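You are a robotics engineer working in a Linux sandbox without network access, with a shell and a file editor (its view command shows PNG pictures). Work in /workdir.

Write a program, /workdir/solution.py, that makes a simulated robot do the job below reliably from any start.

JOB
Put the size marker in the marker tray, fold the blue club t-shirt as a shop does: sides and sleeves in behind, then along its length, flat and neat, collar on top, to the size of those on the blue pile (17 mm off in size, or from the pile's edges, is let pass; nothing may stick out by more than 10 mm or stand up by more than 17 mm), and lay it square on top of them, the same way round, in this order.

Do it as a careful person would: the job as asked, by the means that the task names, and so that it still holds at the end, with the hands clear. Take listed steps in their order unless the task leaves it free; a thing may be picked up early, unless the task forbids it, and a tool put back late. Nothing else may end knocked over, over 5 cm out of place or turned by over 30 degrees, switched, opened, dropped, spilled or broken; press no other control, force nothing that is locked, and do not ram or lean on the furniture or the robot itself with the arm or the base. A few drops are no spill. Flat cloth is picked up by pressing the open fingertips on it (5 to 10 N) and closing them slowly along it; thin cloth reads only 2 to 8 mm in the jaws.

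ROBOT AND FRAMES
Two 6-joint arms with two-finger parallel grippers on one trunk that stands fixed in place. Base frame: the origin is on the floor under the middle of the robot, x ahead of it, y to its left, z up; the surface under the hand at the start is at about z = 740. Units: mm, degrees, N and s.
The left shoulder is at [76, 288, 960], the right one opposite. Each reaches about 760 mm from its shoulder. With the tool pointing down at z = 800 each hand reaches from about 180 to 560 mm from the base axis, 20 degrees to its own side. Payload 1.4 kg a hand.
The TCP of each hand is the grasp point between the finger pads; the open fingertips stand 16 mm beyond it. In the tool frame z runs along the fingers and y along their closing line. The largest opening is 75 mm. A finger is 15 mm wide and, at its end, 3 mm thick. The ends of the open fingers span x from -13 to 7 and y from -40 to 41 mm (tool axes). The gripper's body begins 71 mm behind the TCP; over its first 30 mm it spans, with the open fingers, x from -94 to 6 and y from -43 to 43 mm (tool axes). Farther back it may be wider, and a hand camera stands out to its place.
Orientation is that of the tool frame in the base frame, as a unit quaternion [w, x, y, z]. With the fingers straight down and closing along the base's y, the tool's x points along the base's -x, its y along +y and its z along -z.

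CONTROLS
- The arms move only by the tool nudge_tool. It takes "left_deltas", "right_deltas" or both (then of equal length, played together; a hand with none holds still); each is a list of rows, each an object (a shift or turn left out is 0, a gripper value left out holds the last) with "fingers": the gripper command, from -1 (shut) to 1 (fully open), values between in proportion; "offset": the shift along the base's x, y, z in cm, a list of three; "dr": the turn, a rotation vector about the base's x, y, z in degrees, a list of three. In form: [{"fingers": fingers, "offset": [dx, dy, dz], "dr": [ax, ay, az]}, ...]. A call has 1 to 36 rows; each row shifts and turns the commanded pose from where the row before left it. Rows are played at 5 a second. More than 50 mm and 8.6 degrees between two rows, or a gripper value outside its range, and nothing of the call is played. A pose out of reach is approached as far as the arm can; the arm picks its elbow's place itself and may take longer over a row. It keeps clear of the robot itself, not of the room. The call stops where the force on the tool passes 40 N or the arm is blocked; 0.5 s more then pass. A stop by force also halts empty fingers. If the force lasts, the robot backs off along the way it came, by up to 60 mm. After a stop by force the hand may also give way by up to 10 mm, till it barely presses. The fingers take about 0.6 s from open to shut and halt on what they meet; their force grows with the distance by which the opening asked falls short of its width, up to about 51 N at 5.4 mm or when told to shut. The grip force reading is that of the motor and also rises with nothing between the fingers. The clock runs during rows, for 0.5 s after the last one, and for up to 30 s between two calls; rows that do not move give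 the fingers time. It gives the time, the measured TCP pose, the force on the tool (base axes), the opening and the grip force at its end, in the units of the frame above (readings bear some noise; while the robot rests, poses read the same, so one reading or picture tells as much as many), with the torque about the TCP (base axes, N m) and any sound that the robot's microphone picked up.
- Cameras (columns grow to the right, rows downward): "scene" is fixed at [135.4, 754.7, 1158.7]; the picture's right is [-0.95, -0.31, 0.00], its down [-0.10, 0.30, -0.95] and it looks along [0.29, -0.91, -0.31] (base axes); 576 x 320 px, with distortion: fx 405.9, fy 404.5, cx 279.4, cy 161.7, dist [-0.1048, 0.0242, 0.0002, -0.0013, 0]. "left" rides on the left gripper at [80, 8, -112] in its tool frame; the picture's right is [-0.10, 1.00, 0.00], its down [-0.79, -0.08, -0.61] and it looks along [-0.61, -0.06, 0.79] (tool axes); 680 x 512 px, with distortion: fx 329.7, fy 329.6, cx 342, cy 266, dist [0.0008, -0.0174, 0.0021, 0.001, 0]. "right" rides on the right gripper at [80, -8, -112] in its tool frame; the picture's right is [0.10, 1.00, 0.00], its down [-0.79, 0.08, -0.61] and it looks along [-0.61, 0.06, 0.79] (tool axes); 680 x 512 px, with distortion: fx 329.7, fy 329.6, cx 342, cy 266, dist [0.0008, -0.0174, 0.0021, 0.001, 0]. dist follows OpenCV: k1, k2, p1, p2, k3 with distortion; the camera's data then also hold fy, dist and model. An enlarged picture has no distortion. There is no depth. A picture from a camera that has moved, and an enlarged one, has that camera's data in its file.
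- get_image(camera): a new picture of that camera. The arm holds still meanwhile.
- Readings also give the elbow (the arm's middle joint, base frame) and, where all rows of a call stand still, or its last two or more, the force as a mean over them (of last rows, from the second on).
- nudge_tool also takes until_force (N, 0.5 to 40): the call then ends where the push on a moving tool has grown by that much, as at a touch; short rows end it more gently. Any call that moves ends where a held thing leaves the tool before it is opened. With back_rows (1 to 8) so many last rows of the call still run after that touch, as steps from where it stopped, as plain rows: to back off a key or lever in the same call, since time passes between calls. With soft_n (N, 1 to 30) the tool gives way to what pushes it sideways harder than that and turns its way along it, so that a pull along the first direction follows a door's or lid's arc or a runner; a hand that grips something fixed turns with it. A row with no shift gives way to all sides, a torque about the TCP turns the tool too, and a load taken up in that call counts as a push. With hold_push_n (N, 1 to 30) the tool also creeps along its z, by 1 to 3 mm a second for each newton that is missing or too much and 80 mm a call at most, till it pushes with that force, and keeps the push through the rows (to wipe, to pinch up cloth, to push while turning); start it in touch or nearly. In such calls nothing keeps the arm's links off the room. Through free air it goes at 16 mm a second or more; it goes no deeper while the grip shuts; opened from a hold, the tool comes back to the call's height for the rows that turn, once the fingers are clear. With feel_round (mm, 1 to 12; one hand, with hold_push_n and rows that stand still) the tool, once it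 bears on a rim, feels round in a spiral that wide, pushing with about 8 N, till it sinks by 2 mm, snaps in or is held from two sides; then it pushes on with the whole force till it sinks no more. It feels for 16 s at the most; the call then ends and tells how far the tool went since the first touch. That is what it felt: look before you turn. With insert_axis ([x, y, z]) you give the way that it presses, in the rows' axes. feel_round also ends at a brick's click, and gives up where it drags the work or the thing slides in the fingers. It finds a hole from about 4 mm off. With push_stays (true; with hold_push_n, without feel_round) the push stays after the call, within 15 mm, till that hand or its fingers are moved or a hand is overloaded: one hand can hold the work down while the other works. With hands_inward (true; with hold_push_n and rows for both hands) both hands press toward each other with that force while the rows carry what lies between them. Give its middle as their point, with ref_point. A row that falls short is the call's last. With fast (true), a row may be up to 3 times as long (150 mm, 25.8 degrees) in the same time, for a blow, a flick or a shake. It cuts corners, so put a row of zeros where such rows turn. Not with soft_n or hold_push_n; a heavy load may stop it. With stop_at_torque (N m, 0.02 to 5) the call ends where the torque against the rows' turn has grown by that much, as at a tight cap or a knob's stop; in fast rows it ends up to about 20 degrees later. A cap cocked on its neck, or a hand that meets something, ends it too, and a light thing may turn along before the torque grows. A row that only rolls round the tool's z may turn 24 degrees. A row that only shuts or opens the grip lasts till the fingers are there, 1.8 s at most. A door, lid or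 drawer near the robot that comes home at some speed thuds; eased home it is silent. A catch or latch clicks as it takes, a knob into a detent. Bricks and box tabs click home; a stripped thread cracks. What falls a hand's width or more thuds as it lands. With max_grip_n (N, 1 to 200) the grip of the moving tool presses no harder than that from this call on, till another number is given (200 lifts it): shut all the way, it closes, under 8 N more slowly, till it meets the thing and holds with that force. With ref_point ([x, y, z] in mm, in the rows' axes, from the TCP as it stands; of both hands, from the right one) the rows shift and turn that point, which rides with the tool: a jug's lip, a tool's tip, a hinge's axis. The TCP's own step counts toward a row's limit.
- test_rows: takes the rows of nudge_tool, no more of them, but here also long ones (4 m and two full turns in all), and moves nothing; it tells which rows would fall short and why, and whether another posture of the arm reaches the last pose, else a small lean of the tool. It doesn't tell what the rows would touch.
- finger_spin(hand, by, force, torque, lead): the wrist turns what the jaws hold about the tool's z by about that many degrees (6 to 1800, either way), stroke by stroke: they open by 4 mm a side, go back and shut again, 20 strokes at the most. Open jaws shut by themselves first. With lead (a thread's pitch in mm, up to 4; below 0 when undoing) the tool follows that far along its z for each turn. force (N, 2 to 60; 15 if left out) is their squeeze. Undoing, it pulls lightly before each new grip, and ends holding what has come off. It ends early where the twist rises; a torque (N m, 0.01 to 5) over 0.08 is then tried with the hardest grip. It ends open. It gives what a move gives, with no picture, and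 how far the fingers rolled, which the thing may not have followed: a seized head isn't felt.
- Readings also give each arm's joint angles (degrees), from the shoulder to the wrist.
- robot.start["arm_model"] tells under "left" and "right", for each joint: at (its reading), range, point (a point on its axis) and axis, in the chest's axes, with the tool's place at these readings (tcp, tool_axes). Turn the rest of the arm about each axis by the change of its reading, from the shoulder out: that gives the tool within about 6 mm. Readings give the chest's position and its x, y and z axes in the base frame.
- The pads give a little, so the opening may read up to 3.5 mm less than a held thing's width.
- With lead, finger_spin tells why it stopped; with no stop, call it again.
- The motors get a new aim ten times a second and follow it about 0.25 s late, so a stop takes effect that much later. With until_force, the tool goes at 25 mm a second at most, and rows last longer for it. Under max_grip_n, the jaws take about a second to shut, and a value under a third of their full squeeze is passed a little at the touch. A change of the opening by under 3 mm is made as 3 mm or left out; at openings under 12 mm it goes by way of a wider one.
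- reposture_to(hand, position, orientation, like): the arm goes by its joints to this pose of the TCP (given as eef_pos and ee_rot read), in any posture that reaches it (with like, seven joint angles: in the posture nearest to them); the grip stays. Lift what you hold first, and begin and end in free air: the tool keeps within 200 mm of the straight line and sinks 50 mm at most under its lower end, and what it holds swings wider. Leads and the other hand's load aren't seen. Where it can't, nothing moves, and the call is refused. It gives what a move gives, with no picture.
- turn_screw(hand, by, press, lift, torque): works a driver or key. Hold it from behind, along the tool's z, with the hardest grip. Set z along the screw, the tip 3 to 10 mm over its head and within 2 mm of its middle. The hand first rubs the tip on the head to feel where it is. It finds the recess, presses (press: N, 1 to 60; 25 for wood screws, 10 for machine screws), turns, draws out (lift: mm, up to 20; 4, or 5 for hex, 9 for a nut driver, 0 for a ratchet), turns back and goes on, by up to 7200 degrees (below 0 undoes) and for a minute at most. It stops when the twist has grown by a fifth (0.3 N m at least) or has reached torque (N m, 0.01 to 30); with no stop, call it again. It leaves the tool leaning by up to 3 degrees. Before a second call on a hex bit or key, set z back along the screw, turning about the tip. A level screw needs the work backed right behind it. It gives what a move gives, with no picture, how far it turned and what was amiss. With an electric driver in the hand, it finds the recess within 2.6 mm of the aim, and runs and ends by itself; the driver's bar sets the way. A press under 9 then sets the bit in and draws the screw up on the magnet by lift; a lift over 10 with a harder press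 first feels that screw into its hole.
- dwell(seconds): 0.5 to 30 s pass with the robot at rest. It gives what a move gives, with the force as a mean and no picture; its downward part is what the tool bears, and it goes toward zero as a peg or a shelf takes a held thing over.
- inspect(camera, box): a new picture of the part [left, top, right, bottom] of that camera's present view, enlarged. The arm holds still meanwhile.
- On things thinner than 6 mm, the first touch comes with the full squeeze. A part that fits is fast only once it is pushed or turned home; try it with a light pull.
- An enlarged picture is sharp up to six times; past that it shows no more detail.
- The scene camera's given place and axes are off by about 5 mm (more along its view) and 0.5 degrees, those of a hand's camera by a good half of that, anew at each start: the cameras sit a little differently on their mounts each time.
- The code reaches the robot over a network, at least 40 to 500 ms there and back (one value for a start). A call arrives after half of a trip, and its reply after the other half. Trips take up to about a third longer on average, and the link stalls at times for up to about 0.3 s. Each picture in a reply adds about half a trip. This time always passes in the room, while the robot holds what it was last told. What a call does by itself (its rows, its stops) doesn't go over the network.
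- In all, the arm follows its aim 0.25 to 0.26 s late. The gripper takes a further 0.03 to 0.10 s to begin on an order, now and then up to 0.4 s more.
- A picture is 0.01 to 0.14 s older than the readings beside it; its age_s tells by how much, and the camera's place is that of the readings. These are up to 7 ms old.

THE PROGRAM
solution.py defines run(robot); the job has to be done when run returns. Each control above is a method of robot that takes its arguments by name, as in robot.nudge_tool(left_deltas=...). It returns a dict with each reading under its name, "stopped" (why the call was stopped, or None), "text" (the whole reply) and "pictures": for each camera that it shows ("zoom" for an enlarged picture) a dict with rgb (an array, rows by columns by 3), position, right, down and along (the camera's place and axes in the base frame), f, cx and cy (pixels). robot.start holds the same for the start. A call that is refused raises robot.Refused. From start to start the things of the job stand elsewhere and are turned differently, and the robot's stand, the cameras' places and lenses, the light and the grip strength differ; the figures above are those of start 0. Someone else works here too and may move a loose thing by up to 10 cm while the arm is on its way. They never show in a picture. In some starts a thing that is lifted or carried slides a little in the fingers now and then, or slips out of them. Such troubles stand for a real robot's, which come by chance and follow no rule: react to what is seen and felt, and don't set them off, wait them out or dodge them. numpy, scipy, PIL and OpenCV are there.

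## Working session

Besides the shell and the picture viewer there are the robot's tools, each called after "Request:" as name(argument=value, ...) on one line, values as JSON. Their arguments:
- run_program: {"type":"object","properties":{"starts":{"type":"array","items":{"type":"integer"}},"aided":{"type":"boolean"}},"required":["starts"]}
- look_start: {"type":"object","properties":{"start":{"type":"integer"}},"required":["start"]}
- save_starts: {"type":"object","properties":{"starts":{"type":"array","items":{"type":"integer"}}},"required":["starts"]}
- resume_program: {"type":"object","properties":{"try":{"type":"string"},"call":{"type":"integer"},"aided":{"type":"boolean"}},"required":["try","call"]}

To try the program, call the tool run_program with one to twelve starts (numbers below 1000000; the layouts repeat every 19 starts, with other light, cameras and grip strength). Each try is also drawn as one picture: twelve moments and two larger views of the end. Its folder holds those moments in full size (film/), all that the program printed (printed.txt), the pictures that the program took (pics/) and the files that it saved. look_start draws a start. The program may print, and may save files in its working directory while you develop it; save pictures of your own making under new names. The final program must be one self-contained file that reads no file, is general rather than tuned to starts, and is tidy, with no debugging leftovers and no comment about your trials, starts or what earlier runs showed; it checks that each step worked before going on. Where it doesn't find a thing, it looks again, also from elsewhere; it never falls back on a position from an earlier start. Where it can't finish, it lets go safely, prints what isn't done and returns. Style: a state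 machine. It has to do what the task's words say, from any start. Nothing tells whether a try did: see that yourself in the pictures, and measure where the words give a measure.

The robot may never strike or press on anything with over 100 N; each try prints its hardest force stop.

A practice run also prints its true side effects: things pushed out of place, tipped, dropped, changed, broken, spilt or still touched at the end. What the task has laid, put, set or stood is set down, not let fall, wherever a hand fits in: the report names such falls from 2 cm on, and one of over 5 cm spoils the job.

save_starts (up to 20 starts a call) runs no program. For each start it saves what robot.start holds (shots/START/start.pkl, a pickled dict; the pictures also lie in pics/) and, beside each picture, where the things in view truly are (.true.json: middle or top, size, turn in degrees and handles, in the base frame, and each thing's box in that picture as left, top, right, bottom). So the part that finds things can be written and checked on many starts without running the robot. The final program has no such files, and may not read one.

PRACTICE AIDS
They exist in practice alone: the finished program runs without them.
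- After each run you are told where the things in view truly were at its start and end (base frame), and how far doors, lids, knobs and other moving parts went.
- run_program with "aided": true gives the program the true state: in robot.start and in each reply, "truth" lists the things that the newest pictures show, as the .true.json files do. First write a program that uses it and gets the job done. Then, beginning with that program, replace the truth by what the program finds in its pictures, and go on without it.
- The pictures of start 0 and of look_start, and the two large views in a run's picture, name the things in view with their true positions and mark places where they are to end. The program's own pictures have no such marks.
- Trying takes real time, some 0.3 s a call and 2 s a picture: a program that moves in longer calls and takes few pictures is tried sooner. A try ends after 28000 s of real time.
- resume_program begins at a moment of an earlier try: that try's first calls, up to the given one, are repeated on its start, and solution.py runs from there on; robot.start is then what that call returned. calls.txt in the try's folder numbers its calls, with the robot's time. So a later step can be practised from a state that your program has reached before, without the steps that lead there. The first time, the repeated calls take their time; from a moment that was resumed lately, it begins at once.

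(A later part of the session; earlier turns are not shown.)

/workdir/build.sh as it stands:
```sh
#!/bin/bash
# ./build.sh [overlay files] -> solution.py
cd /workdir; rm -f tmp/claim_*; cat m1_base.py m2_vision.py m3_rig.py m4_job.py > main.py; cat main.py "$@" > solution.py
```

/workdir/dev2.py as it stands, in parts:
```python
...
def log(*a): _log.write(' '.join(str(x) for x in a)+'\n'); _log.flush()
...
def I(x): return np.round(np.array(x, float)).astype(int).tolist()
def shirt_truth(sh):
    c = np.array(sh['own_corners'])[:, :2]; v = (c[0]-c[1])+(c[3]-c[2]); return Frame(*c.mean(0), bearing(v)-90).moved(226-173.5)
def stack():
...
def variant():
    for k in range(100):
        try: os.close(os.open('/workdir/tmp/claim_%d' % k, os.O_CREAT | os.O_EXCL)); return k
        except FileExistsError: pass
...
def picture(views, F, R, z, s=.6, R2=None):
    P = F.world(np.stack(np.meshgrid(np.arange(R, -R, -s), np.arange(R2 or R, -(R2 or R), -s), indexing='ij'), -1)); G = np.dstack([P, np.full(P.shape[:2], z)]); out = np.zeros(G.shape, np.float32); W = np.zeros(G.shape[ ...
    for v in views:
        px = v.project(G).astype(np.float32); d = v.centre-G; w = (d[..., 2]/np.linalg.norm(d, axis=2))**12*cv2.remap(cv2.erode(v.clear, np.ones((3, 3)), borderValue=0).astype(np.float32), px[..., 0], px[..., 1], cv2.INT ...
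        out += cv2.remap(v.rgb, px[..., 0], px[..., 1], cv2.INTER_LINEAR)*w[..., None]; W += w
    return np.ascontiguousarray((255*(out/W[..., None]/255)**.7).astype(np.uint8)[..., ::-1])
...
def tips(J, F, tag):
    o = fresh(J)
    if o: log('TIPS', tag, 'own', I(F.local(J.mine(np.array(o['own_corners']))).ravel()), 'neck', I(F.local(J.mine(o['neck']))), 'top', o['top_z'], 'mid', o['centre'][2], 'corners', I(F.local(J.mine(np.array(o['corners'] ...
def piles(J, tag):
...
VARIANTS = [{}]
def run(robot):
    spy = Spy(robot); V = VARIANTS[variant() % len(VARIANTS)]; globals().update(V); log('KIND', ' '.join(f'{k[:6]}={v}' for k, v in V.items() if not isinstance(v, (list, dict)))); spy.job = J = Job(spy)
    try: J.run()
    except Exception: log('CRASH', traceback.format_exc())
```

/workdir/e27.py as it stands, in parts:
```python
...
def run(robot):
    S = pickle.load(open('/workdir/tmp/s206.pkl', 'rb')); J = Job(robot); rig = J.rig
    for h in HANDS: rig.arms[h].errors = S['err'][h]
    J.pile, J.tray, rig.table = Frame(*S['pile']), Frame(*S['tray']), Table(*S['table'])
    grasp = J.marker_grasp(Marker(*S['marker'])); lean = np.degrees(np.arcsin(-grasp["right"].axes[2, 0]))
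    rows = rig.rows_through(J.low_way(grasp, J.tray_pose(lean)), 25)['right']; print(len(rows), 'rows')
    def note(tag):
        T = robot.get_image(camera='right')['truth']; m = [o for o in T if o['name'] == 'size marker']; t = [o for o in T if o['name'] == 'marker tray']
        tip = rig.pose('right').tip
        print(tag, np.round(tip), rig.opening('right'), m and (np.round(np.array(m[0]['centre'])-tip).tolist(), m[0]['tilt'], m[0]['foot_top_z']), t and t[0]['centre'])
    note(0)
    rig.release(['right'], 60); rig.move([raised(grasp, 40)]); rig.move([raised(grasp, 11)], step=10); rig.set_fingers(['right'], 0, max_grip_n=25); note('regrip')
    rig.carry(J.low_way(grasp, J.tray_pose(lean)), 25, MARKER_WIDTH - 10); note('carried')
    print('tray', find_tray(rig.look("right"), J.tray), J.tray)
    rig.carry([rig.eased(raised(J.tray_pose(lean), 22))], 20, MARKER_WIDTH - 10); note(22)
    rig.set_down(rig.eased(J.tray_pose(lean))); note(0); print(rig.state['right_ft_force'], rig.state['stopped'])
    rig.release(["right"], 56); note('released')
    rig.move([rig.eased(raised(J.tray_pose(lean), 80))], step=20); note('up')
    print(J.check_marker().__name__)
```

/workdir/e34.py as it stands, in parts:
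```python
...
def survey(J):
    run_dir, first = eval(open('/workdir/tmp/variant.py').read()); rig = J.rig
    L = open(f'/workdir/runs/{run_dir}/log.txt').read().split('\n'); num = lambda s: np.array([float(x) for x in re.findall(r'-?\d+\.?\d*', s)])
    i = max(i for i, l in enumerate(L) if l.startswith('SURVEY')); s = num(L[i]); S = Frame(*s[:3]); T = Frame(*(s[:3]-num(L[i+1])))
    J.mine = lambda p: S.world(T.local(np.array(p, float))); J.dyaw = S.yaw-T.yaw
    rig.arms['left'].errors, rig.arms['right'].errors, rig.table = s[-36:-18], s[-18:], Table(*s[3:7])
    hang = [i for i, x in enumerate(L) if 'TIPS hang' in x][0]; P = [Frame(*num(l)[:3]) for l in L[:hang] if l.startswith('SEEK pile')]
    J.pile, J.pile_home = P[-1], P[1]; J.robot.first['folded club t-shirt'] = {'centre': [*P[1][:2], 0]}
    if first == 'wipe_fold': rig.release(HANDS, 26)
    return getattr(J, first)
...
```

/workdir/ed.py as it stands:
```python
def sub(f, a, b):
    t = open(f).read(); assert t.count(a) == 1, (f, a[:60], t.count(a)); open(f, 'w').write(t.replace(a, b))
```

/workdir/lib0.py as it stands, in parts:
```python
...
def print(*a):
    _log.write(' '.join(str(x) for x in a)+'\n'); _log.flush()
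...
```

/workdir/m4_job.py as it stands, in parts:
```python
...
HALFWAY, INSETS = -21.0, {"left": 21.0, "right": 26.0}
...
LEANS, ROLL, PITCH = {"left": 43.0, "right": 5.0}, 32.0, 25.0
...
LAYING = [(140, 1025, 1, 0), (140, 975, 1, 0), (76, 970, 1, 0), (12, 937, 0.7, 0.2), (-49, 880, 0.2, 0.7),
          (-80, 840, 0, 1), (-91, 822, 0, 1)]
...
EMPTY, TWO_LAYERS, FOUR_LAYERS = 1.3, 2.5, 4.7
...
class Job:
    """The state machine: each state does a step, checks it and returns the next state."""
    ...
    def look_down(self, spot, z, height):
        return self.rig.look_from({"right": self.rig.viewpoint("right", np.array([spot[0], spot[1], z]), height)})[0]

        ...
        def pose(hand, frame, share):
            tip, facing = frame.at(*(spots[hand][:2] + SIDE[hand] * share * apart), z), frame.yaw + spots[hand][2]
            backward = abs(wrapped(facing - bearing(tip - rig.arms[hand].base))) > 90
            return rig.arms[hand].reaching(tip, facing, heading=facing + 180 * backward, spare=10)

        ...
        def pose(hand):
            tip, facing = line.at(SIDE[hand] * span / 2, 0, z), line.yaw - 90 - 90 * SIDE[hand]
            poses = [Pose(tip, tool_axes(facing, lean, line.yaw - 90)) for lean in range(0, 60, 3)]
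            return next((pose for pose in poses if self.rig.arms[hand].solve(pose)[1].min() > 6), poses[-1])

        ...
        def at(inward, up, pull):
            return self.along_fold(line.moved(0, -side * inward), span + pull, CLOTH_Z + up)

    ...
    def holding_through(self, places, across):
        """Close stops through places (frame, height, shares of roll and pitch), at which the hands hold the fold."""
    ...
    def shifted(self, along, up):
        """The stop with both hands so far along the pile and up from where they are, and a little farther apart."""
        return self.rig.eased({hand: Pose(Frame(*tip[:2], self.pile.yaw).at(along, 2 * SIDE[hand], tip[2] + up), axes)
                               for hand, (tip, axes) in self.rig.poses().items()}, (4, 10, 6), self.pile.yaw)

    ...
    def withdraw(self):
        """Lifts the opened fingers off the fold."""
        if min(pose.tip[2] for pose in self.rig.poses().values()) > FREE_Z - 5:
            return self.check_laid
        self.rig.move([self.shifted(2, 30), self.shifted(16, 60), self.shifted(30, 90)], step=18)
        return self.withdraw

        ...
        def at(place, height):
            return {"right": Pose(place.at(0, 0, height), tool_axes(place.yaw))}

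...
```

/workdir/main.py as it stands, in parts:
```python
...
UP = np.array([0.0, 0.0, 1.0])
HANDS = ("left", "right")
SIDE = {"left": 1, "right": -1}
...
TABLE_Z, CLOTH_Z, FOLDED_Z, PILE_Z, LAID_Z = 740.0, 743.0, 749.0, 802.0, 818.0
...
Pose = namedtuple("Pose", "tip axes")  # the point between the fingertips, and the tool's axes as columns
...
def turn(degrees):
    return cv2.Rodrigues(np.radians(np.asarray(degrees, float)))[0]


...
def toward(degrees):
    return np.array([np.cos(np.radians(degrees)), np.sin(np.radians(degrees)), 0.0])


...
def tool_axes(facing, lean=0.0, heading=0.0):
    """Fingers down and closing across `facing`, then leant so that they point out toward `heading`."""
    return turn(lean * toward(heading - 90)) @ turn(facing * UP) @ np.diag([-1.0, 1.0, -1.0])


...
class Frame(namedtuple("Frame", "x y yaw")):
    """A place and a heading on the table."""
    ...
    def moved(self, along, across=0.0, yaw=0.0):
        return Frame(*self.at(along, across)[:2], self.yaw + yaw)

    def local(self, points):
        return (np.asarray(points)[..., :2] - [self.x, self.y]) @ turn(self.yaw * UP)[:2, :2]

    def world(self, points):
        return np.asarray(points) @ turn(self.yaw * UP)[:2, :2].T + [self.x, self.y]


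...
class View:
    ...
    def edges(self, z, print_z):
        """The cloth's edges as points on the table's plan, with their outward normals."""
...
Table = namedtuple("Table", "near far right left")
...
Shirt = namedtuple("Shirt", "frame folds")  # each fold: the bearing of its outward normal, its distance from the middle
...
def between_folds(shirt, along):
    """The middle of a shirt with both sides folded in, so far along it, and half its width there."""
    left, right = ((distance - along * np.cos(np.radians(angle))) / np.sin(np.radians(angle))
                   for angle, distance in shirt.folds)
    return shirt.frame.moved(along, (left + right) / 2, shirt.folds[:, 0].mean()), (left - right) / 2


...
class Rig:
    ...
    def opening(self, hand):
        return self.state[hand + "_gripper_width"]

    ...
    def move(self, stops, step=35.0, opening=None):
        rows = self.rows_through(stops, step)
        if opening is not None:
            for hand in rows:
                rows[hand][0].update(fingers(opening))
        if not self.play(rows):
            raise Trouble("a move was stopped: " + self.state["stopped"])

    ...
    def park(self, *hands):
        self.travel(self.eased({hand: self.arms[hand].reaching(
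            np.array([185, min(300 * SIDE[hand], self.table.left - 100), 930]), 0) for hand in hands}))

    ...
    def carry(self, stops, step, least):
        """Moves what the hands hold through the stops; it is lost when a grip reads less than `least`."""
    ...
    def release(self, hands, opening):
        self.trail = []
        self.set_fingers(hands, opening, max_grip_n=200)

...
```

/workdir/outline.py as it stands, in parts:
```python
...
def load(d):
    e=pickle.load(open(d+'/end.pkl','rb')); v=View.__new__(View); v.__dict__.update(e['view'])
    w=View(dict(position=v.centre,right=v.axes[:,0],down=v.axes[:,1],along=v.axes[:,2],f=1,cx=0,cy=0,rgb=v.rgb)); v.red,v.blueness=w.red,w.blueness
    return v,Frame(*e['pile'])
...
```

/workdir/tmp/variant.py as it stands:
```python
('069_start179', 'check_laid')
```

```bash
cd /workdir && cat > e35.py <<'E'

V = eval(open('/workdir/tmp/variant.py').read()); ROLLS = V.get('rolls', (32, 32))
def holding(self, frame, across, z, share=0.0, pitch=0.0):
    return {hand: Pose(frame.at(0, side * across, z), turn(pitch * PITCH * toward(frame.yaw - 90))
                       @ tool_axes(frame.yaw - 90 * side, LEANS[hand] + share * roll, frame.yaw - 90 * side))
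            for (hand, side), roll in zip(SIDE.items(), ROLLS)}
Job.holding = holding
def widths(J, tag):
    view = J.look_down(J.pile.at(-45, 0), LAID_Z, 1060); F = J.pile
    P, N = view.edges(818, 830); L = F.local(P); N = N @ turn(F.yaw*UP)[:2, :2]
    def side(s, g):
        m = (abs(L[:, 0]-s) < 12) & (g*L[:, 1] > 55) & (g*L[:, 1] < 140) & (g*N[:, 1] > .5); return g*np.median(L[m, 1]) if m.sum() > 2 else np.nan
    l, r = (np.array([side(s, g) for s in (-90, -45, 0, 45, 75)]) for g in (1, -1)); log('TIPS W', tag, l.round(), r.round(), (l+r).round())
    im = picture([view], F, 150, 820); c, a, b = int(150/.6), int(114.5/.6), int(94.5/.6); cv2.rectangle(im, (c-b, c-a), (c+b, c+a), (0, 255, 255), 1); cv2.imwrite(f'w_{tag}.png', im)
def survey(J):
    S = pickle.load(open(f"/workdir/tmp/prep_{V['run']}.pkl", 'rb')); rig = J.rig; log('TIPS', V)
    for h in HANDS: rig.arms[h].errors = S['errors'][h]
    rig.table, J.pile, J.shirt = Table(*S['table']), Frame(*S['pile']), Shirt(Frame(*S['shirt'][0]), S['shirt'][1]); J.pile_home = J.pile
    flat, T = Frame(*S['flat']), shirt_truth({'own_corners': S['own']}); J.mine = lambda p: flat.world(T.local(np.array(p, float))); J.dyaw = flat.yaw-T.yaw
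    if not V.get('laid'):
        line, _ = between_folds(J.shirt, HALFWAY); left, right = rig.pose('left').tip, rig.pose('right').tip; log('TIPS pinch', line.local(left), line.local(right), rig.opening('left'), rig.opening('right'))
        aside = line.local((left + right) / 2)[1] + 8
        line, pile = Frame(*(left + right)[:2] / 2, line.yaw), J.pile.moved(0, aside)
        across = np.linalg.norm(left - right) / 2 + V.get('pull', 6); LAY = V.get('laying', LAYING)
        lifting = [(line, 745, 0, 0)] + [(line.moved(a), *rest) for a, *rest in V.get('lifting', [(0, 772, 0, 0), (10, 880, 0.8, 0)])] + [(line.moved(10), *LAY[0][1:])]
        laying = [(pile.moved(along), *rest) for along, *rest in LAY]
        for places, step in ((lifting, 26), ([lifting[-1], laying[0]], 26), (laying[:-2], 18), (laying[-3:], 14)):
            rig.carry(J.holding_through(places, across), step, EMPTY)
    tips(J, J.pile, 'held'); rig.release(HANDS, V.get('opening', 26)); tips(J, J.pile, 'released')
    for part in V.get('wipe', [[(-18, 0), (-36, 2)]]):
        rig.move([J.shifted(*p) for p in part], step=16); tips(J, J.pile, 'wiped')
    J.withdraw(); tips(J, J.pile, 'laid'); rig.park('left'); widths(J, 'laid')
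    if 'after' in V: exec(V['after'], globals(), dict(J=J, rig=rig)); tips(J, J.pile, 'after'); widths(J, 'after')
Job.survey = survey
E
echo "dict(run='075_start267')" > tmp/variant.py; ./build.sh dev2.py e35.py
```

```text
(no output)
```

Request:
resume_program(try="075_start267", call=152, aided=true)

```text
start 267: the program ran to its end; ended at 359 s after 17 calls; force stops 0; side effects: none; picture: runs/076_start267/film.png
truly, at the start (base frame, mm): size marker middle [302.0, -280.0, 812.0], turned -77.0 degrees; tray top [555.0, -275.0, 744.0], turned -90.0 degrees; blue club t-shirt middle [430.0, 162.0, 742.0], its own corners (two of the hem, then the upper outer ends) [[184.0, 307.0, 742.0], [215.0, -25.0, 742.0], [568.0, -78.0, 743.0], [521.0, 424.0, 743.0]], the middle of its top edge [632.0, 181.0, 742.0], 100% lying open; folded club t-shirt middle [347.0, -270.0, 792.0], turned -76.0 degrees; folded club t-shirt middle [352.0, -261.0, 771.0], turned -75.0 degrees; folded club t-shirt middle [348.0, -266.0, 750.0], turned -78.0 degrees; marker tray middle [555.0, -275.0, 748.0], turned -90.0 degrees
truly, at the end (base frame, mm): size marker middle [558.0, -275.0, 754.0], turned 1.0 degrees; tray top [555.0, -275.0, 744.0], turned -90.0 degrees; blue club t-shirt middle [329.0, -236.0, 814.0], its own corners (two of the hem, then the upper outer ends) [[408.0, -181.0, 817.0], [431.0, -265.0, 810.0], [379.0, -191.0, 820.0], [413.0, -226.0, 810.0]], the middle of its top edge [442.0, -229.0, 804.0], 29% lying open; folded club t-shirt middle [340.0, -240.0, 792.0], turned -78.0 degrees; folded club t-shirt middle [345.0, -231.0, 771.0], turned -77.0 degrees; folded club t-shirt middle [342.0, -238.0, 750.0], turned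 -79.0 degrees; marker tray middle [555.0, -275.0, 748.0], turned -90.0 degrees
```

```bash
cd /workdir; d=$(ls -d runs/* | tail -1); echo $d; grep -h "TIPS\|CRASH\|PRINT\|STOP\|rror" $d/log.txt | cut -c1-200
```

```text
runs/076_start267
TIPS {'run': '075_start267'}
TIPS pinch [ 6.3 54.1] [  2.8 -61.8] 6.9 8.3
TIPS hang own [-22, 20, -13, -47, 6, 18, -30, -24] neck [21, -37] top 1042.0 mid 928.0 corners [51, -107, 36, 70, -39, 68, -45, -70]
TIPS hang own [-19, 35, -1, -38, 7, 34, -17, -10] neck [26, -17] top 1047.0 mid 936.0 corners [59, -89, 39, 83, -34, 89, -34, -66]
TIPS held own [80, 42, 84, -45, 50, 37, 75, -3] neck [103, -14] top 842.0 mid 815.0 corners [92, -101, 90, 114, -86, 95, -96, -78]
TIPS released own [81, 42, 84, -44, 51, 38, 75, -2] neck [103, -14] top 837.0 mid 815.0 corners [93, -100, 90, 114, -89, 92, -103, -78]
TIPS wiped own [80, 43, 84, -44, 50, 39, 75, -2] neck [103, -11] top 836.0 mid 814.0 corners [94, -99, 88, 116, -117, 85, -116, -77]
TIPS laid own [80, 43, 84, -44, 50, 39, 75, -2] neck [103, -12] top 836.0 mid 814.0 corners [94, -99, 88, 116, -116, 85, -115, -77]
TIPS W laid [ 91.  93.  98. 109. 113.] [ 83.  85.  91.  99. 101.] [174. 178. 190. 208. 214.]
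PRINT Not done: put the size marker in its tray; fold the shirt; lay it on the pile
```

```bash
cd /workdir; cat > last.sh <<'E'
#!/bin/bash
cd /workdir; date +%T; for d in $(ls -d runs/* | tail -${1:-1}); do echo $d; grep -h "TIPS\|CRASH\|STOP\|rror\|PRINT [a-z]" $d/log.txt | grep -v "released\|wiped\|held" | cut -c6-170; done
E
chmod +x last.sh; echo "dict(run='075_start267', rolls=(44,32))" > tmp/variant.py
```

```text
(no output)
```

Request:
resume_program(try="075_start267", call=152, aided=true)

```text
start 267: the program ran to its end; ended at 359 s after 17 calls; force stops 0; side effects: none; picture: runs/077_start267/film.png
truly, at the start (base frame, mm): size marker middle [302.0, -280.0, 812.0], turned -77.0 degrees; tray top [555.0, -275.0, 744.0], turned -90.0 degrees; blue club t-shirt middle [430.0, 162.0, 742.0], its own corners (two of the hem, then the upper outer ends) [[184.0, 307.0, 742.0], [215.0, -25.0, 742.0], [568.0, -78.0, 743.0], [521.0, 424.0, 743.0]], the middle of its top edge [632.0, 181.0, 742.0], 100% lying open; folded club t-shirt middle [347.0, -270.0, 792.0], turned -76.0 degrees; folded club t-shirt middle [352.0, -261.0, 771.0], turned -75.0 degrees; folded club t-shirt middle [348.0, -266.0, 750.0], turned -78.0 degrees; marker tray middle [555.0, -275.0, 748.0], turned -90.0 degrees
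truly, at the end (base frame, mm): size marker middle [558.0, -275.0, 754.0], turned 1.0 degrees; tray top [555.0, -275.0, 744.0], turned -90.0 degrees; blue club t-shirt middle [330.0, -236.0, 814.0], its own corners (two of the hem, then the upper outer ends) [[409.0, -186.0, 814.0], [432.0, -265.0, 809.0], [376.0, -179.0, 818.0], [414.0, -226.0, 810.0]], the middle of its top edge [445.0, -229.0, 804.0], 29% lying open; folded club t-shirt middle [340.0, -240.0, 792.0], turned -78.0 degrees; folded club t-shirt middle [345.0, -231.0, 771.0], turned -77.0 degrees; folded club t-shirt middle [342.0, -238.0, 750.0], turned -79.0 degrees; marker tray middle [555.0, -275.0, 748.0], turned -90.0 degrees
```

```bash
cd /workdir && ./last.sh
```

```text
18:16:24
runs/077_start267
{'run': '075_start267', 'rolls': (44, 32)}
pinch [ 6.3 54.1] [  2.8 -61.8] 6.9 8.3
hang own [-21, 22, -5, -40, 7, 36, -23, -17] neck [26, -23] top 1040.0 mid 928.0 corners [55, -95, 53, 69, -30, 75, -38, -60]
hang own [-17, 27, 4, -40, 7, 42, -14, -10] neck [28, -19] top 1050.0 mid 940.0 corners [59, -91, 44, 79, -27, 84, -28, -68]
laid own [80, 38, 85, -45, 50, 52, 76, -3] neck [106, -12] top 835.0 mid 814.0 corners [95, -99, 89, 115, -115, 86, -114, -77]
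W laid [ 92.  94. 100. 110. 109.] [ 82.  85.  91.  98. 100.] [173. 179. 191. 208. 209.]
```

```bash
cd /workdir && python3 - <<'E'
from ed import sub
sub('e35.py', '''V = eval(open('/workdir/tmp/variant.py').read()); ROLLS = V.get('rolls', (32, 32))
def holding(self, frame, across, z, share=0.0, pitch=0.0):
    return {hand: Pose(frame.at(0, side * across, z), turn(pitch * PITCH * toward(frame.yaw - 90))
                       @ tool_axes(frame.yaw - 90 * side, LEANS[hand] + share * roll, frame.yaw - 90 * side))
            for (hand, side), roll in zip(SIDE.items(), ROLLS)}
''', '''V = eval(open('/workdir/tmp/variant.py').read())[variant()]; ROLLS = V.get('rolls', (32, 32))
def holding(self, frame, across, z, share=0.0, pitch=0.0):
    tilt = turn(share * V.get('tilt', 0) * toward(frame.yaw))
    return {hand: Pose(frame.at(0, 0, z) + tilt @ (side * (across + share * V.get('spread', 0)) * toward(frame.yaw + 90)), turn(share * toe * side * UP) @ turn((pitch * PITCH + share * V.get('pitch', 0)) * toward(frame.yaw - 90))
                       @ tool_axes(frame.yaw - 90 * side, LEANS[hand] + share * roll, frame.yaw - 90 * side))
            for (hand, side), roll, toe in zip(SIDE.items(), ROLLS, V.get('toes', (0, 0)))}
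''')
sub('e35.py', '''        laying = [(pile.moved(along), *rest) for along, *rest in LAY]
''', '''        laying = [(pile.moved(along, off), *rest) for (along, *rest), off in zip(LAY, V.get('side', [0]*9))]
''')
E
cat > tmp/variant.py <<'E'
[dict(run='075_start267', **v) for v in (dict(tilt=10), dict(toes=(20, 0)), dict(side=[-40, -40, -35, -25, -8, 0, 0]), dict(pull=-2))]
E
./build.sh dev2.py e35.py; sed -i 's/VARIANTS\[variant() % len(VARIANTS)\]/VARIANTS[0]/' solution.py; cat > b35.sh <<'E'
#!/bin/bash
cd /workdir; ./build.sh dev2.py e35.py; sed -i 's/VARIANTS\[variant() % len(VARIANTS)\]/VARIANTS[0]/' solution.py
E
chmod +x b35.sh
```

```text
(no output)
```

Request:
resume_program(try="075_start267", call=152, aided=true)

```text
start 267: the program ran to its end; ended at 359 s after 17 calls; force stops 0; side effects: none; picture: runs/078_start267/film.png
truly, at the start (base frame, mm): size marker middle [302.0, -280.0, 812.0], turned -77.0 degrees; tray top [555.0, -275.0, 744.0], turned -90.0 degrees; blue club t-shirt middle [430.0, 162.0, 742.0], its own corners (two of the hem, then the upper outer ends) [[184.0, 307.0, 742.0], [215.0, -25.0, 742.0], [568.0, -78.0, 743.0], [521.0, 424.0, 743.0]], the middle of its top edge [632.0, 181.0, 742.0], 100% lying open; folded club t-shirt middle [347.0, -270.0, 792.0], turned -76.0 degrees; folded club t-shirt middle [352.0, -261.0, 771.0], turned -75.0 degrees; folded club t-shirt middle [348.0, -266.0, 750.0], turned -78.0 degrees; marker tray middle [555.0, -275.0, 748.0], turned -90.0 degrees
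truly, at the end (base frame, mm): size marker middle [558.0, -275.0, 754.0], turned 1.0 degrees; tray top [555.0, -275.0, 744.0], turned -90.0 degrees; blue club t-shirt middle [327.0, -235.0, 814.0], its own corners (two of the hem, then the upper outer ends) [[404.0, -184.0, 814.0], [431.0, -266.0, 810.0], [373.0, -176.0, 818.0], [407.0, -237.0, 809.0]], the middle of its top edge [444.0, -229.0, 804.0], 30% lying open; folded club t-shirt middle [340.0, -240.0, 792.0], turned -78.0 degrees; folded club t-shirt middle [345.0, -231.0, 771.0], turned -77.0 degrees; folded club t-shirt middle [342.0, -238.0, 750.0], turned -79.0 degrees; marker tray middle [555.0, -275.0, 748.0], turned -90.0 degrees
```

Request:
resume_program(try="075_start267", call=152, aided=true)

```text
start 267: the program ran to its end; ended at 359 s after 17 calls; force stops 0; side effects: none; picture: runs/079_start267/film.png
truly, at the start (base frame, mm): size marker middle [302.0, -280.0, 812.0], turned -77.0 degrees; tray top [555.0, -275.0, 744.0], turned -90.0 degrees; blue club t-shirt middle [430.0, 162.0, 742.0], its own corners (two of the hem, then the upper outer ends) [[184.0, 307.0, 742.0], [215.0, -25.0, 742.0], [568.0, -78.0, 743.0], [521.0, 424.0, 743.0]], the middle of its top edge [632.0, 181.0, 742.0], 100% lying open; folded club t-shirt middle [347.0, -270.0, 792.0], turned -76.0 degrees; folded club t-shirt middle [352.0, -261.0, 771.0], turned -75.0 degrees; folded club t-shirt middle [348.0, -266.0, 750.0], turned -78.0 degrees; marker tray middle [555.0, -275.0, 748.0], turned -90.0 degrees
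truly, at the end (base frame, mm): size marker middle [558.0, -275.0, 754.0], turned 1.0 degrees; tray top [555.0, -275.0, 744.0], turned -90.0 degrees; blue club t-shirt middle [329.0, -236.0, 814.0], its own corners (two of the hem, then the upper outer ends) [[407.0, -180.0, 817.0], [430.0, -266.0, 808.0], [379.0, -188.0, 820.0], [411.0, -222.0, 810.0]], the middle of its top edge [443.0, -227.0, 804.0], 30% lying open; folded club t-shirt middle [340.0, -240.0, 792.0], turned -78.0 degrees; folded club t-shirt middle [345.0, -231.0, 771.0], turned -77.0 degrees; folded club t-shirt middle [342.0, -238.0, 750.0], turned -79.0 degrees; marker tray middle [555.0, -275.0, 748.0], turned -90.0 degrees
```

Request:
resume_program(try="075_start267", call=152, aided=true)

```text
start 267: the program ran to its end; ended at 360 s after 17 calls; force stops 0; side effects: none; picture: runs/080_start267/film.png
truly, at the start (base frame, mm): size marker middle [302.0, -280.0, 812.0], turned -77.0 degrees; tray top [555.0, -275.0, 744.0], turned -90.0 degrees; blue club t-shirt middle [430.0, 162.0, 742.0], its own corners (two of the hem, then the upper outer ends) [[184.0, 307.0, 742.0], [215.0, -25.0, 742.0], [568.0, -78.0, 743.0], [521.0, 424.0, 743.0]], the middle of its top edge [632.0, 181.0, 742.0], 100% lying open; folded club t-shirt middle [347.0, -270.0, 792.0], turned -76.0 degrees; folded club t-shirt middle [352.0, -261.0, 771.0], turned -75.0 degrees; folded club t-shirt middle [348.0, -266.0, 750.0], turned -78.0 degrees; marker tray middle [555.0, -275.0, 748.0], turned -90.0 degrees
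truly, at the end (base frame, mm): size marker middle [558.0, -275.0, 754.0], turned 1.0 degrees; tray top [555.0, -275.0, 744.0], turned -90.0 degrees; blue club t-shirt middle [330.0, -248.0, 813.0], its own corners (two of the hem, then the upper outer ends) [[410.0, -206.0, 814.0], [430.0, -296.0, 807.0], [391.0, -205.0, 819.0], [412.0, -251.0, 809.0]], the middle of its top edge [446.0, -247.0, 804.0], 30% lying open; folded club t-shirt middle [340.0, -240.0, 792.0], turned -78.0 degrees; folded club t-shirt middle [345.0, -231.0, 771.0], turned -77.0 degrees; folded club t-shirt middle [342.0, -238.0, 750.0], turned -79.0 degrees; marker tray middle [555.0, -275.0, 748.0], turned -90.0 degrees
```

Request:
resume_program(try="075_start267", call=152, aided=true)

```text
start 267: the program ran to its end; ended at 360 s after 17 calls; force stops 0; side effects: none; picture: runs/081_start267/film.png
truly, at the start (base frame, mm): size marker middle [302.0, -280.0, 812.0], turned -77.0 degrees; tray top [555.0, -275.0, 744.0], turned -90.0 degrees; blue club t-shirt middle [430.0, 162.0, 742.0], its own corners (two of the hem, then the upper outer ends) [[184.0, 307.0, 742.0], [215.0, -25.0, 742.0], [568.0, -78.0, 743.0], [521.0, 424.0, 743.0]], the middle of its top edge [632.0, 181.0, 742.0], 100% lying open; folded club t-shirt middle [347.0, -270.0, 792.0], turned -76.0 degrees; folded club t-shirt middle [352.0, -261.0, 771.0], turned -75.0 degrees; folded club t-shirt middle [348.0, -266.0, 750.0], turned -78.0 degrees; marker tray middle [555.0, -275.0, 748.0], turned -90.0 degrees
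truly, at the end (base frame, mm): size marker middle [558.0, -275.0, 754.0], turned 1.0 degrees; tray top [555.0, -275.0, 744.0], turned -90.0 degrees; blue club t-shirt middle [331.0, -233.0, 816.0], its own corners (two of the hem, then the upper outer ends) [[409.0, -186.0, 813.0], [427.0, -244.0, 814.0], [370.0, -169.0, 817.0], [419.0, -222.0, 809.0]], the middle of its top edge [447.0, -229.0, 804.0], 28% lying open; folded club t-shirt middle [340.0, -240.0, 792.0], turned -78.0 degrees; folded club t-shirt middle [345.0, -231.0, 771.0], turned -77.0 degrees; folded club t-shirt middle [342.0, -238.0, 750.0], turned -79.0 degrees; marker tray middle [555.0, -275.0, 748.0], turned -90.0 degrees
```

```bash
cd /workdir && ./last.sh 4
```

```text
18:31:43
runs/078_start267
{'run': '075_start267', 'tilt': 10}
pinch [ 6.3 54.1] [  2.8 -61.8] 6.9 8.3
hang own [-28, 34, -7, -32, -4, 43, -13, -15] neck [13, -10] top 1042.0 mid 930.0 corners [43, -84, 47, 75, -33, 89, -31, -66]
hang own [-26, 51, -2, -18, -1, 61, -11, 2] neck [12, 12] top 1055.0 mid 938.0 corners [49, -64, 59, 80, -28, 105, -24, -66]
laid own [76, 41, 84, -45, 47, 55, 67, -12] neck [105, -12] top 835.0 mid 814.0 corners [93, -99, 86, 114, -118, 84, -116, -77]
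W laid [ 91.  93.  97. 106. 109.] [ 82.  87.  92.  98. 100.] [174. 179. 189. 205. 209.]
runs/079_start267
{'run': '075_start267', 'toes': (20, 0)}
pinch [ 6.3 54.1] [  2.8 -61.8] 6.9 8.3
hang own [-12, 20, -10, -37, 15, 23, -29, -13] neck [25, -25] top 1040.0 mid 927.0 corners [54, -97, 33, 85, -30, 72, -41, -62]
hang own [-8, 25, -6, -39, 17, 26, -22, -12] neck [30, -21] top 1050.0 mid 939.0 corners [57, -93, 42, 81, -29, 79, -37, -68]
laid own [80, 44, 83, -45, 50, 42, 74, 2] neck [104, -10] top 836.0 mid 814.0 corners [93, -98, 87, 116, -118, 83, -115, -78]
W laid [ 92.  94. 100. 110. 112.] [ 83.  85.  91.  97. 100.] [175. 179. 190. 207. 212.]
runs/080_start267
{'run': '075_start267', 'side': [-40, -40, -35, -25, -8, 0, 0]}
pinch [ 6.3 54.1] [  2.8 -61.8] 6.9 8.3
hang own [-19, 26, -10, -44, 10, 23, -25, -19] neck [23, -30] top 1039.0 mid 926.0 corners [49, -103, 40, 75, -35, 73, -42, -67]
hang own [-19, 33, -4, -49, 2, 34, -15, -13] neck [23, -14] top 1050.0 mid 938.0 corners [44, -106, 51, 73, -27, 91, -35, -80]
laid own [77, 18, 76, -74, 58, 23, 68, -26] neck [102, -30] top 836.0 mid 813.0 corners [72, -126, 95, 98, -112, 85, -121, -76]
W laid [88. 87. 87. 92. 94.] [ 86.  97. 110. 121. 117.] [174. 184. 197. 213. 211.]
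runs/081_start267
{'run': '075_start267', 'pull': -2}
pinch [ 6.3 54.1] [  2.8 -61.8] 6.9 8.3
hang own [-22, 13, -21, -27, 11, 34, -27, -12] neck [24, -36] top 1043.0 mid 927.0 corners [48, -101, 25, 75, -41, 61, -38, -61]
hang own [-26, 21, -5, -24, 4, 45, -28, -13] neck [26, -28] top 1053.0 mid 941.0 corners [54, -98, 32, 74, -33, 75, -24, -63]
laid own [80, 38, 85, -23, 46, 63, 82, 0] neck [107, -13] top 836.0 mid 816.0 corners [100, -92, 88, 114, -114, 79, -109, -74]
W laid [ 85.  88.  97. 107. 104.] [81. 82. 85. 89. 92.] [166. 170. 182. 196. 195.]
```

```bash
cd /workdir; cat > tmp/variant.py <<'E'
[dict(run='075_start267', **v) for v in (dict(pull=6, spread=-8), dict(pull=6, spread=-14), dict(pull=2, spread=-4, rolls=(40, 32)))]
E
./b35.sh; python3 - <<'E'
from flare2 import *
import re
R=[]
for d in D:
    try: t=open(f"runs/{d['name']}/log.txt").read()
    except: continue
    def sp(l):
        a=re.findall(r'[lr] \[(-?\d+), (-?\d+), (-?\d+)\]',l); a=np.array(a,float); return np.linalg.norm(a[0]-a[1])
    L=t.split('\n'); p=[l for l in L if 'lay_on_pile/pinch' in l and '| l' in l and '| r' in l][-1]; c=[l for l in L if 'lay_on_pile/carry' in l]
    R.append([d['W'], d['W0'], sp(p), sp(c[0]), sp(c[1]), sp(c[-2]), sp(c[-1]), d['strip'][0][2]+d['strip'][1][2]])
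R=np.array(R); R=R[np.isfinite(R).all(1)]; print(len(R), R.mean(0).round(1), R.std(0).round(1))
X=np.c_[R, R[:,3]-R[:,2], R[:,4]-R[:,2], R[:,6]-R[:,2]]; print(np.corrcoef(X.T)[:2].round(2))
E
```

```text
33 [191.5 176.7 113.8 126.6 126.8 125.8 126.7 174.3] [7.3 6.5 4.5 5.2 4.3 5.5 5.1 4.5]
[[ 1.    0.49  0.54  0.5   0.54  0.45  0.51  0.36  0.1  -0.03  0.09]
 [ 0.49  1.    0.78  0.74  0.74  0.81  0.78  0.77  0.16 -0.24  0.23]]
```

Request:
resume_program(try="075_start267", call=152, aided=true)

```text
start 267: the program ran to its end; ended at 359 s after 17 calls; force stops 0; side effects: none; picture: runs/082_start267/film.png
truly, at the start (base frame, mm): size marker middle [302.0, -280.0, 812.0], turned -77.0 degrees; tray top [555.0, -275.0, 744.0], turned -90.0 degrees; blue club t-shirt middle [430.0, 162.0, 742.0], its own corners (two of the hem, then the upper outer ends) [[184.0, 307.0, 742.0], [215.0, -25.0, 742.0], [568.0, -78.0, 743.0], [521.0, 424.0, 743.0]], the middle of its top edge [632.0, 181.0, 742.0], 100% lying open; folded club t-shirt middle [347.0, -270.0, 792.0], turned -76.0 degrees; folded club t-shirt middle [352.0, -261.0, 771.0], turned -75.0 degrees; folded club t-shirt middle [348.0, -266.0, 750.0], turned -78.0 degrees; marker tray middle [555.0, -275.0, 748.0], turned -90.0 degrees
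truly, at the end (base frame, mm): size marker middle [558.0, -275.0, 754.0], turned 1.0 degrees; tray top [555.0, -275.0, 744.0], turned -90.0 degrees; blue club t-shirt middle [328.0, -235.0, 815.0], its own corners (two of the hem, then the upper outer ends) [[404.0, -186.0, 809.0], [425.0, -251.0, 815.0], [364.0, -171.0, 817.0], [416.0, -222.0, 808.0]], the middle of its top edge [446.0, -234.0, 804.0], 29% lying open; folded club t-shirt middle [340.0, -240.0, 792.0], turned -78.0 degrees; folded club t-shirt middle [345.0, -231.0, 771.0], turned -77.0 degrees; folded club t-shirt middle [342.0, -238.0, 750.0], turned -79.0 degrees; marker tray middle [555.0, -275.0, 748.0], turned -90.0 degrees
```

Request:
resume_program(try="075_start267", call=152, aided=true)

```text
start 267: the program ran to its end; ended at 360 s after 17 calls; force stops 0; side effects: none; picture: runs/083_start267/film.png
truly, at the start (base frame, mm): size marker middle [302.0, -280.0, 812.0], turned -77.0 degrees; tray top [555.0, -275.0, 744.0], turned -90.0 degrees; blue club t-shirt middle [430.0, 162.0, 742.0], its own corners (two of the hem, then the upper outer ends) [[184.0, 307.0, 742.0], [215.0, -25.0, 742.0], [568.0, -78.0, 743.0], [521.0, 424.0, 743.0]], the middle of its top edge [632.0, 181.0, 742.0], 100% lying open; folded club t-shirt middle [347.0, -270.0, 792.0], turned -76.0 degrees; folded club t-shirt middle [352.0, -261.0, 771.0], turned -75.0 degrees; folded club t-shirt middle [348.0, -266.0, 750.0], turned -78.0 degrees; marker tray middle [555.0, -275.0, 748.0], turned -90.0 degrees
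truly, at the end (base frame, mm): size marker middle [558.0, -275.0, 754.0], turned 1.0 degrees; tray top [555.0, -275.0, 744.0], turned -90.0 degrees; blue club t-shirt middle [327.0, -235.0, 816.0], its own corners (two of the hem, then the upper outer ends) [[403.0, -194.0, 808.0], [414.0, -244.0, 816.0], [357.0, -167.0, 818.0], [417.0, -223.0, 805.0]], the middle of its top edge [446.0, -231.0, 804.0], 29% lying open; folded club t-shirt middle [340.0, -240.0, 792.0], turned -78.0 degrees; folded club t-shirt middle [345.0, -231.0, 771.0], turned -77.0 degrees; folded club t-shirt middle [342.0, -238.0, 750.0], turned -79.0 degrees; marker tray middle [555.0, -275.0, 748.0], turned -90.0 degrees
```

Request:
resume_program(try="075_start267", call=152, aided=true)

```text
start 267: the program ran to its end; ended at 360 s after 17 calls; force stops 0; side effects: none; picture: runs/084_start267/film.png
truly, at the start (base frame, mm): size marker middle [302.0, -280.0, 812.0], turned -77.0 degrees; tray top [555.0, -275.0, 744.0], turned -90.0 degrees; blue club t-shirt middle [430.0, 162.0, 742.0], its own corners (two of the hem, then the upper outer ends) [[184.0, 307.0, 742.0], [215.0, -25.0, 742.0], [568.0, -78.0, 743.0], [521.0, 424.0, 743.0]], the middle of its top edge [632.0, 181.0, 742.0], 100% lying open; folded club t-shirt middle [347.0, -270.0, 792.0], turned -76.0 degrees; folded club t-shirt middle [352.0, -261.0, 771.0], turned -75.0 degrees; folded club t-shirt middle [348.0, -266.0, 750.0], turned -78.0 degrees; marker tray middle [555.0, -275.0, 748.0], turned -90.0 degrees
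truly, at the end (base frame, mm): size marker middle [558.0, -275.0, 754.0], turned 1.0 degrees; tray top [555.0, -275.0, 744.0], turned -90.0 degrees; blue club t-shirt middle [329.0, -234.0, 815.0], its own corners (two of the hem, then the upper outer ends) [[407.0, -191.0, 810.0], [424.0, -247.0, 813.0], [365.0, -168.0, 817.0], [419.0, -223.0, 808.0]], the middle of its top edge [448.0, -231.0, 804.0], 29% lying open; folded club t-shirt middle [340.0, -240.0, 792.0], turned -78.0 degrees; folded club t-shirt middle [345.0, -231.0, 771.0], turned -77.0 degrees; folded club t-shirt middle [342.0, -238.0, 750.0], turned -79.0 degrees; marker tray middle [555.0, -275.0, 748.0], turned -90.0 degrees
```

```bash
cd /workdir && ./last.sh 3
```

```text
18:42:44
runs/082_start267
{'run': '075_start267', 'pull': 6, 'spread': -8}
pinch [ 6.3 54.1] [  2.8 -61.8] 6.9 8.3
hang own [-23, 15, -17, -34, 8, 31, -26, -20] neck [38, -36] top 1046.0 mid 930.0 corners [47, -103, 26, 72, -39, 58, -37, -66]
hang own [-30, 23, 1, -31, 4, 48, -17, -12] neck [36, -24] top 1052.0 mid 941.0 corners [64, -93, 30, 81, -32, 76, -3, -81]
laid own [75, 39, 81, -29, 40, 62, 79, 1] neck [105, -18] top 836.0 mid 815.0 corners [97, -96, 91, 112, -115, 85, -115, -78]
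W laid [ 90.  92.  98. 107. 106.] [82. 85. 90. 94. 96.] [172. 177. 188. 201. 202.]
runs/083_start267
{'run': '075_start267', 'pull': 6, 'spread': -14}
pinch [ 6.3 54.1] [  2.8 -61.8] 6.9 8.3
hang own [-21, 10, -38, -30, 13, 33, -34, -20] neck [37, -36] top 1045.0 mid 929.0 corners [41, 54, -17, 69, -74, -37, 40, -101]
hang own [-24, 16, -14, -26, 11, 47, -15, -12] neck [39, -25] top 1055.0 mid 942.0 corners [61, -91, 34, 73, -33, 69, -3, -77]
laid own [72, 31, 72, -20, 34, 68, 80, 0] neck [106, -15] top 837.0 mid 816.0 corners [97, -90, 88, 112, -116, 84, -114, -79]
W laid [ 89.  92.  99. 106.  98.] [82. 82. 85. 86. 88.] [172. 175. 184. 192. 187.]
runs/084_start267
{'run': '075_start267', 'pull': 2, 'spread': -4, 'rolls': (40, 32)}
pinch [ 6.3 54.1] [  2.8 -61.8] 6.9 8.3
hang own [-27, 8, -13, -31, 7, 34, -35, -25] neck [38, -32] top 1044.0 mid 929.0 corners [46, -102, 37, 67, -33, 60, -37, -62]
hang own [-25, 20, 1, -25, 6, 51, -19, -12] neck [27, -22] top 1054.0 mid 943.0 corners [58, -93, 39, 76, -30, 77, -3, -81]
laid own [77, 33, 81, -25, 41, 65, 82, -1] neck [108, -15] top 836.0 mid 815.0 corners [98, -94, 90, 111, -114, 83, -110, -76]
W laid [ 88.  91.  97. 105. 100.] [81. 82. 87. 91. 93.] [168. 173. 184. 197. 193.]
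```

```bash
cd /workdir; python3 -c "
import cv2,numpy as np
T=[cv2.resize(cv2.imread(f'runs/0{r}_start267/w_laid.png'),(380,380),interpolation=cv2.INTER_AREA) for r in (76,82,83,84)]
S=[cv2.resize(cv2.imread(sorted(__import__('glob').glob(f'runs/0{r}_start267/pics/*scene.png'))[-1])[130:230,170:330],(380,238),interpolation=cv2.INTER_CUBIC) for r in (76,82,83,84)]
cv2.imwrite('tmp/a.png',np.vstack([np.hstack(T),(255*(np.hstack(S)/255.)**.7).astype(np.uint8)]))"
```

```text
(no output)
```

View /workdir/tmp/a.png

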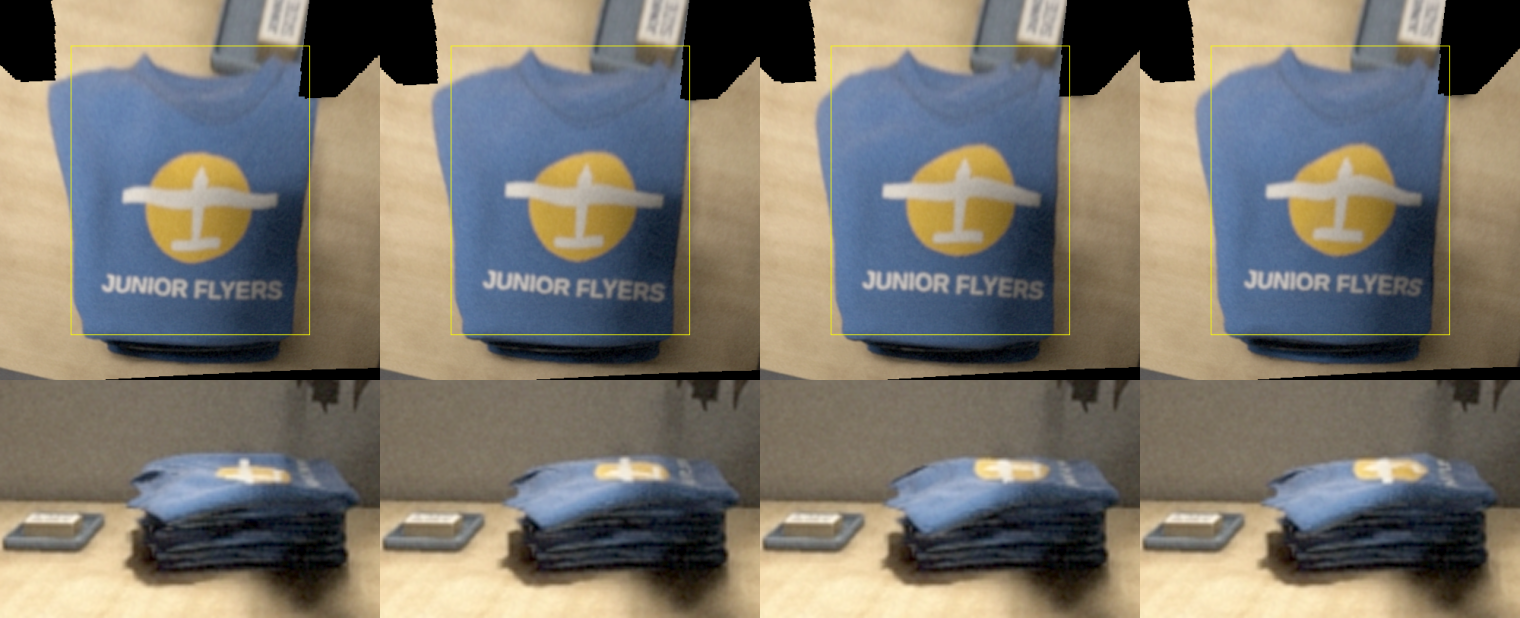

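```bash
cd /workdir && python3 - <<'E'
from ed import sub
sub('e35.py', '''        aside = line.local((left + right) / 2)[1] + 8
''', '''        aside = line.local((left + right) / 2)[1] + 8; tips(J, line, 'pinch')
''')
sub('e35.py', '''+ [(line.moved(10), *LAY[0][1:])]''', '''+ [(line.moved(V.get('top', 10)), *LAY[0][1:])]''')
sub('e35.py', '''((lifting, 26), ''', '''((lifting, V.get('step', 26)), ''')
sub('dev2.py', ''''top', o['top_z'], 'mid', o['centre'][2], 'corners',''', ''''z', I(np.array(o['own_corners'])[:, 2]), 'top', o['top_z'], 'corners',''')
E
cat > tmp/variant.py <<'E'
[dict(run='075_start267', pull=6, spread=-6, **v) for v in (dict(lifting=[(0, 772, 0, 0), (0, 800, 0.5, 0), (5, 835, 1, 0)]), dict(lifting=[(0, 772, 0, 0), (50, 880, 0.8, 0)], top=70), dict(lifting=[(0, 772, 0, 0), (-50, 880, 0.8, 0)], top=-60))]
E
./b35.sh; sed -i 's/cut -c6-170/cut -c6-190/' last.sh
```

```text
(no output)
```

Request:
resume_program(try="075_start267", call=152, aided=true)

```text
start 267: the program ran to its end; ended at 360 s after 18 calls; force stops 0; side effects: none; picture: runs/085_start267/film.png
truly, at the start (base frame, mm): size marker middle [302.0, -280.0, 812.0], turned -77.0 degrees; tray top [555.0, -275.0, 744.0], turned -90.0 degrees; blue club t-shirt middle [430.0, 162.0, 742.0], its own corners (two of the hem, then the upper outer ends) [[184.0, 307.0, 742.0], [215.0, -25.0, 742.0], [568.0, -78.0, 743.0], [521.0, 424.0, 743.0]], the middle of its top edge [632.0, 181.0, 742.0], 100% lying open; folded club t-shirt middle [347.0, -270.0, 792.0], turned -76.0 degrees; folded club t-shirt middle [352.0, -261.0, 771.0], turned -75.0 degrees; folded club t-shirt middle [348.0, -266.0, 750.0], turned -78.0 degrees; marker tray middle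 [555.0, -275.0, 748.0], turned -90.0 degrees
truly, at the end (base frame, mm): size marker middle [558.0, -275.0, 754.0], turned 1.0 degrees; tray top [555.0, -275.0, 744.0], turned -90.0 degrees; blue club t-shirt middle [329.0, -235.0, 814.0], its own corners (two of the hem, then the upper outer ends) [[407.0, -188.0, 814.0], [427.0, -259.0, 810.0], [367.0, -172.0, 817.0], [416.0, -226.0, 809.0]], the middle of its top edge [445.0, -231.0, 804.0], 29% lying open; folded club t-shirt middle [340.0, -240.0, 792.0], turned -78.0 degrees; folded club t-shirt middle [345.0, -231.0, 771.0], turned -77.0 degrees; folded club t-shirt middle [342.0, -238.0, 750.0], turned -79.0 degrees; marker tray middle [555.0, -275.0, 748.0], turned -90.0 degrees
```

Request:
resume_program(try="075_start267", call=152, aided=true)

```text
start 267: the program ran to its end; ended at 360 s after 18 calls; force stops 0; side effects: none; picture: runs/086_start267/film.png
truly, at the start (base frame, mm): size marker middle [302.0, -280.0, 812.0], turned -77.0 degrees; tray top [555.0, -275.0, 744.0], turned -90.0 degrees; blue club t-shirt middle [430.0, 162.0, 742.0], its own corners (two of the hem, then the upper outer ends) [[184.0, 307.0, 742.0], [215.0, -25.0, 742.0], [568.0, -78.0, 743.0], [521.0, 424.0, 743.0]], the middle of its top edge [632.0, 181.0, 742.0], 100% lying open; folded club t-shirt middle [347.0, -270.0, 792.0], turned -76.0 degrees; folded club t-shirt middle [352.0, -261.0, 771.0], turned -75.0 degrees; folded club t-shirt middle [348.0, -266.0, 750.0], turned -78.0 degrees; marker tray middle [555.0, -275.0, 748.0], turned -90.0 degrees
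truly, at the end (base frame, mm): size marker middle [558.0, -275.0, 754.0], turned 1.0 degrees; tray top [555.0, -275.0, 744.0], turned -90.0 degrees; blue club t-shirt middle [328.0, -235.0, 814.0], its own corners (two of the hem, then the upper outer ends) [[407.0, -191.0, 813.0], [424.0, -249.0, 813.0], [366.0, -173.0, 817.0], [415.0, -227.0, 809.0]], the middle of its top edge [445.0, -231.0, 804.0], 29% lying open; folded club t-shirt middle [340.0, -240.0, 792.0], turned -78.0 degrees; folded club t-shirt middle [345.0, -231.0, 771.0], turned -77.0 degrees; folded club t-shirt middle [342.0, -238.0, 750.0], turned -79.0 degrees; marker tray middle [555.0, -275.0, 748.0], turned -90.0 degrees
```

Request:
resume_program(try="075_start267", call=152, aided=true)

```text
start 267: the program ran to its end; ended at 360 s after 18 calls; force stops 0; side effects: none; picture: runs/087_start267/film.png
truly, at the start (base frame, mm): size marker middle [302.0, -280.0, 812.0], turned -77.0 degrees; tray top [555.0, -275.0, 744.0], turned -90.0 degrees; blue club t-shirt middle [430.0, 162.0, 742.0], its own corners (two of the hem, then the upper outer ends) [[184.0, 307.0, 742.0], [215.0, -25.0, 742.0], [568.0, -78.0, 743.0], [521.0, 424.0, 743.0]], the middle of its top edge [632.0, 181.0, 742.0], 100% lying open; folded club t-shirt middle [347.0, -270.0, 792.0], turned -76.0 degrees; folded club t-shirt middle [352.0, -261.0, 771.0], turned -75.0 degrees; folded club t-shirt middle [348.0, -266.0, 750.0], turned -78.0 degrees; marker tray middle [555.0, -275.0, 748.0], turned -90.0 degrees
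truly, at the end (base frame, mm): size marker middle [558.0, -275.0, 754.0], turned 1.0 degrees; tray top [555.0, -275.0, 744.0], turned -90.0 degrees; blue club t-shirt middle [329.0, -236.0, 815.0], its own corners (two of the hem, then the upper outer ends) [[402.0, -191.0, 817.0], [426.0, -259.0, 814.0], [373.0, -181.0, 822.0], [415.0, -226.0, 809.0]], the middle of its top edge [444.0, -232.0, 804.0], 29% lying open; folded club t-shirt middle [340.0, -240.0, 792.0], turned -78.0 degrees; folded club t-shirt middle [345.0, -231.0, 771.0], turned -77.0 degrees; folded club t-shirt middle [342.0, -238.0, 750.0], turned -79.0 degrees; marker tray middle [555.0, -275.0, 748.0], turned -90.0 degrees
```

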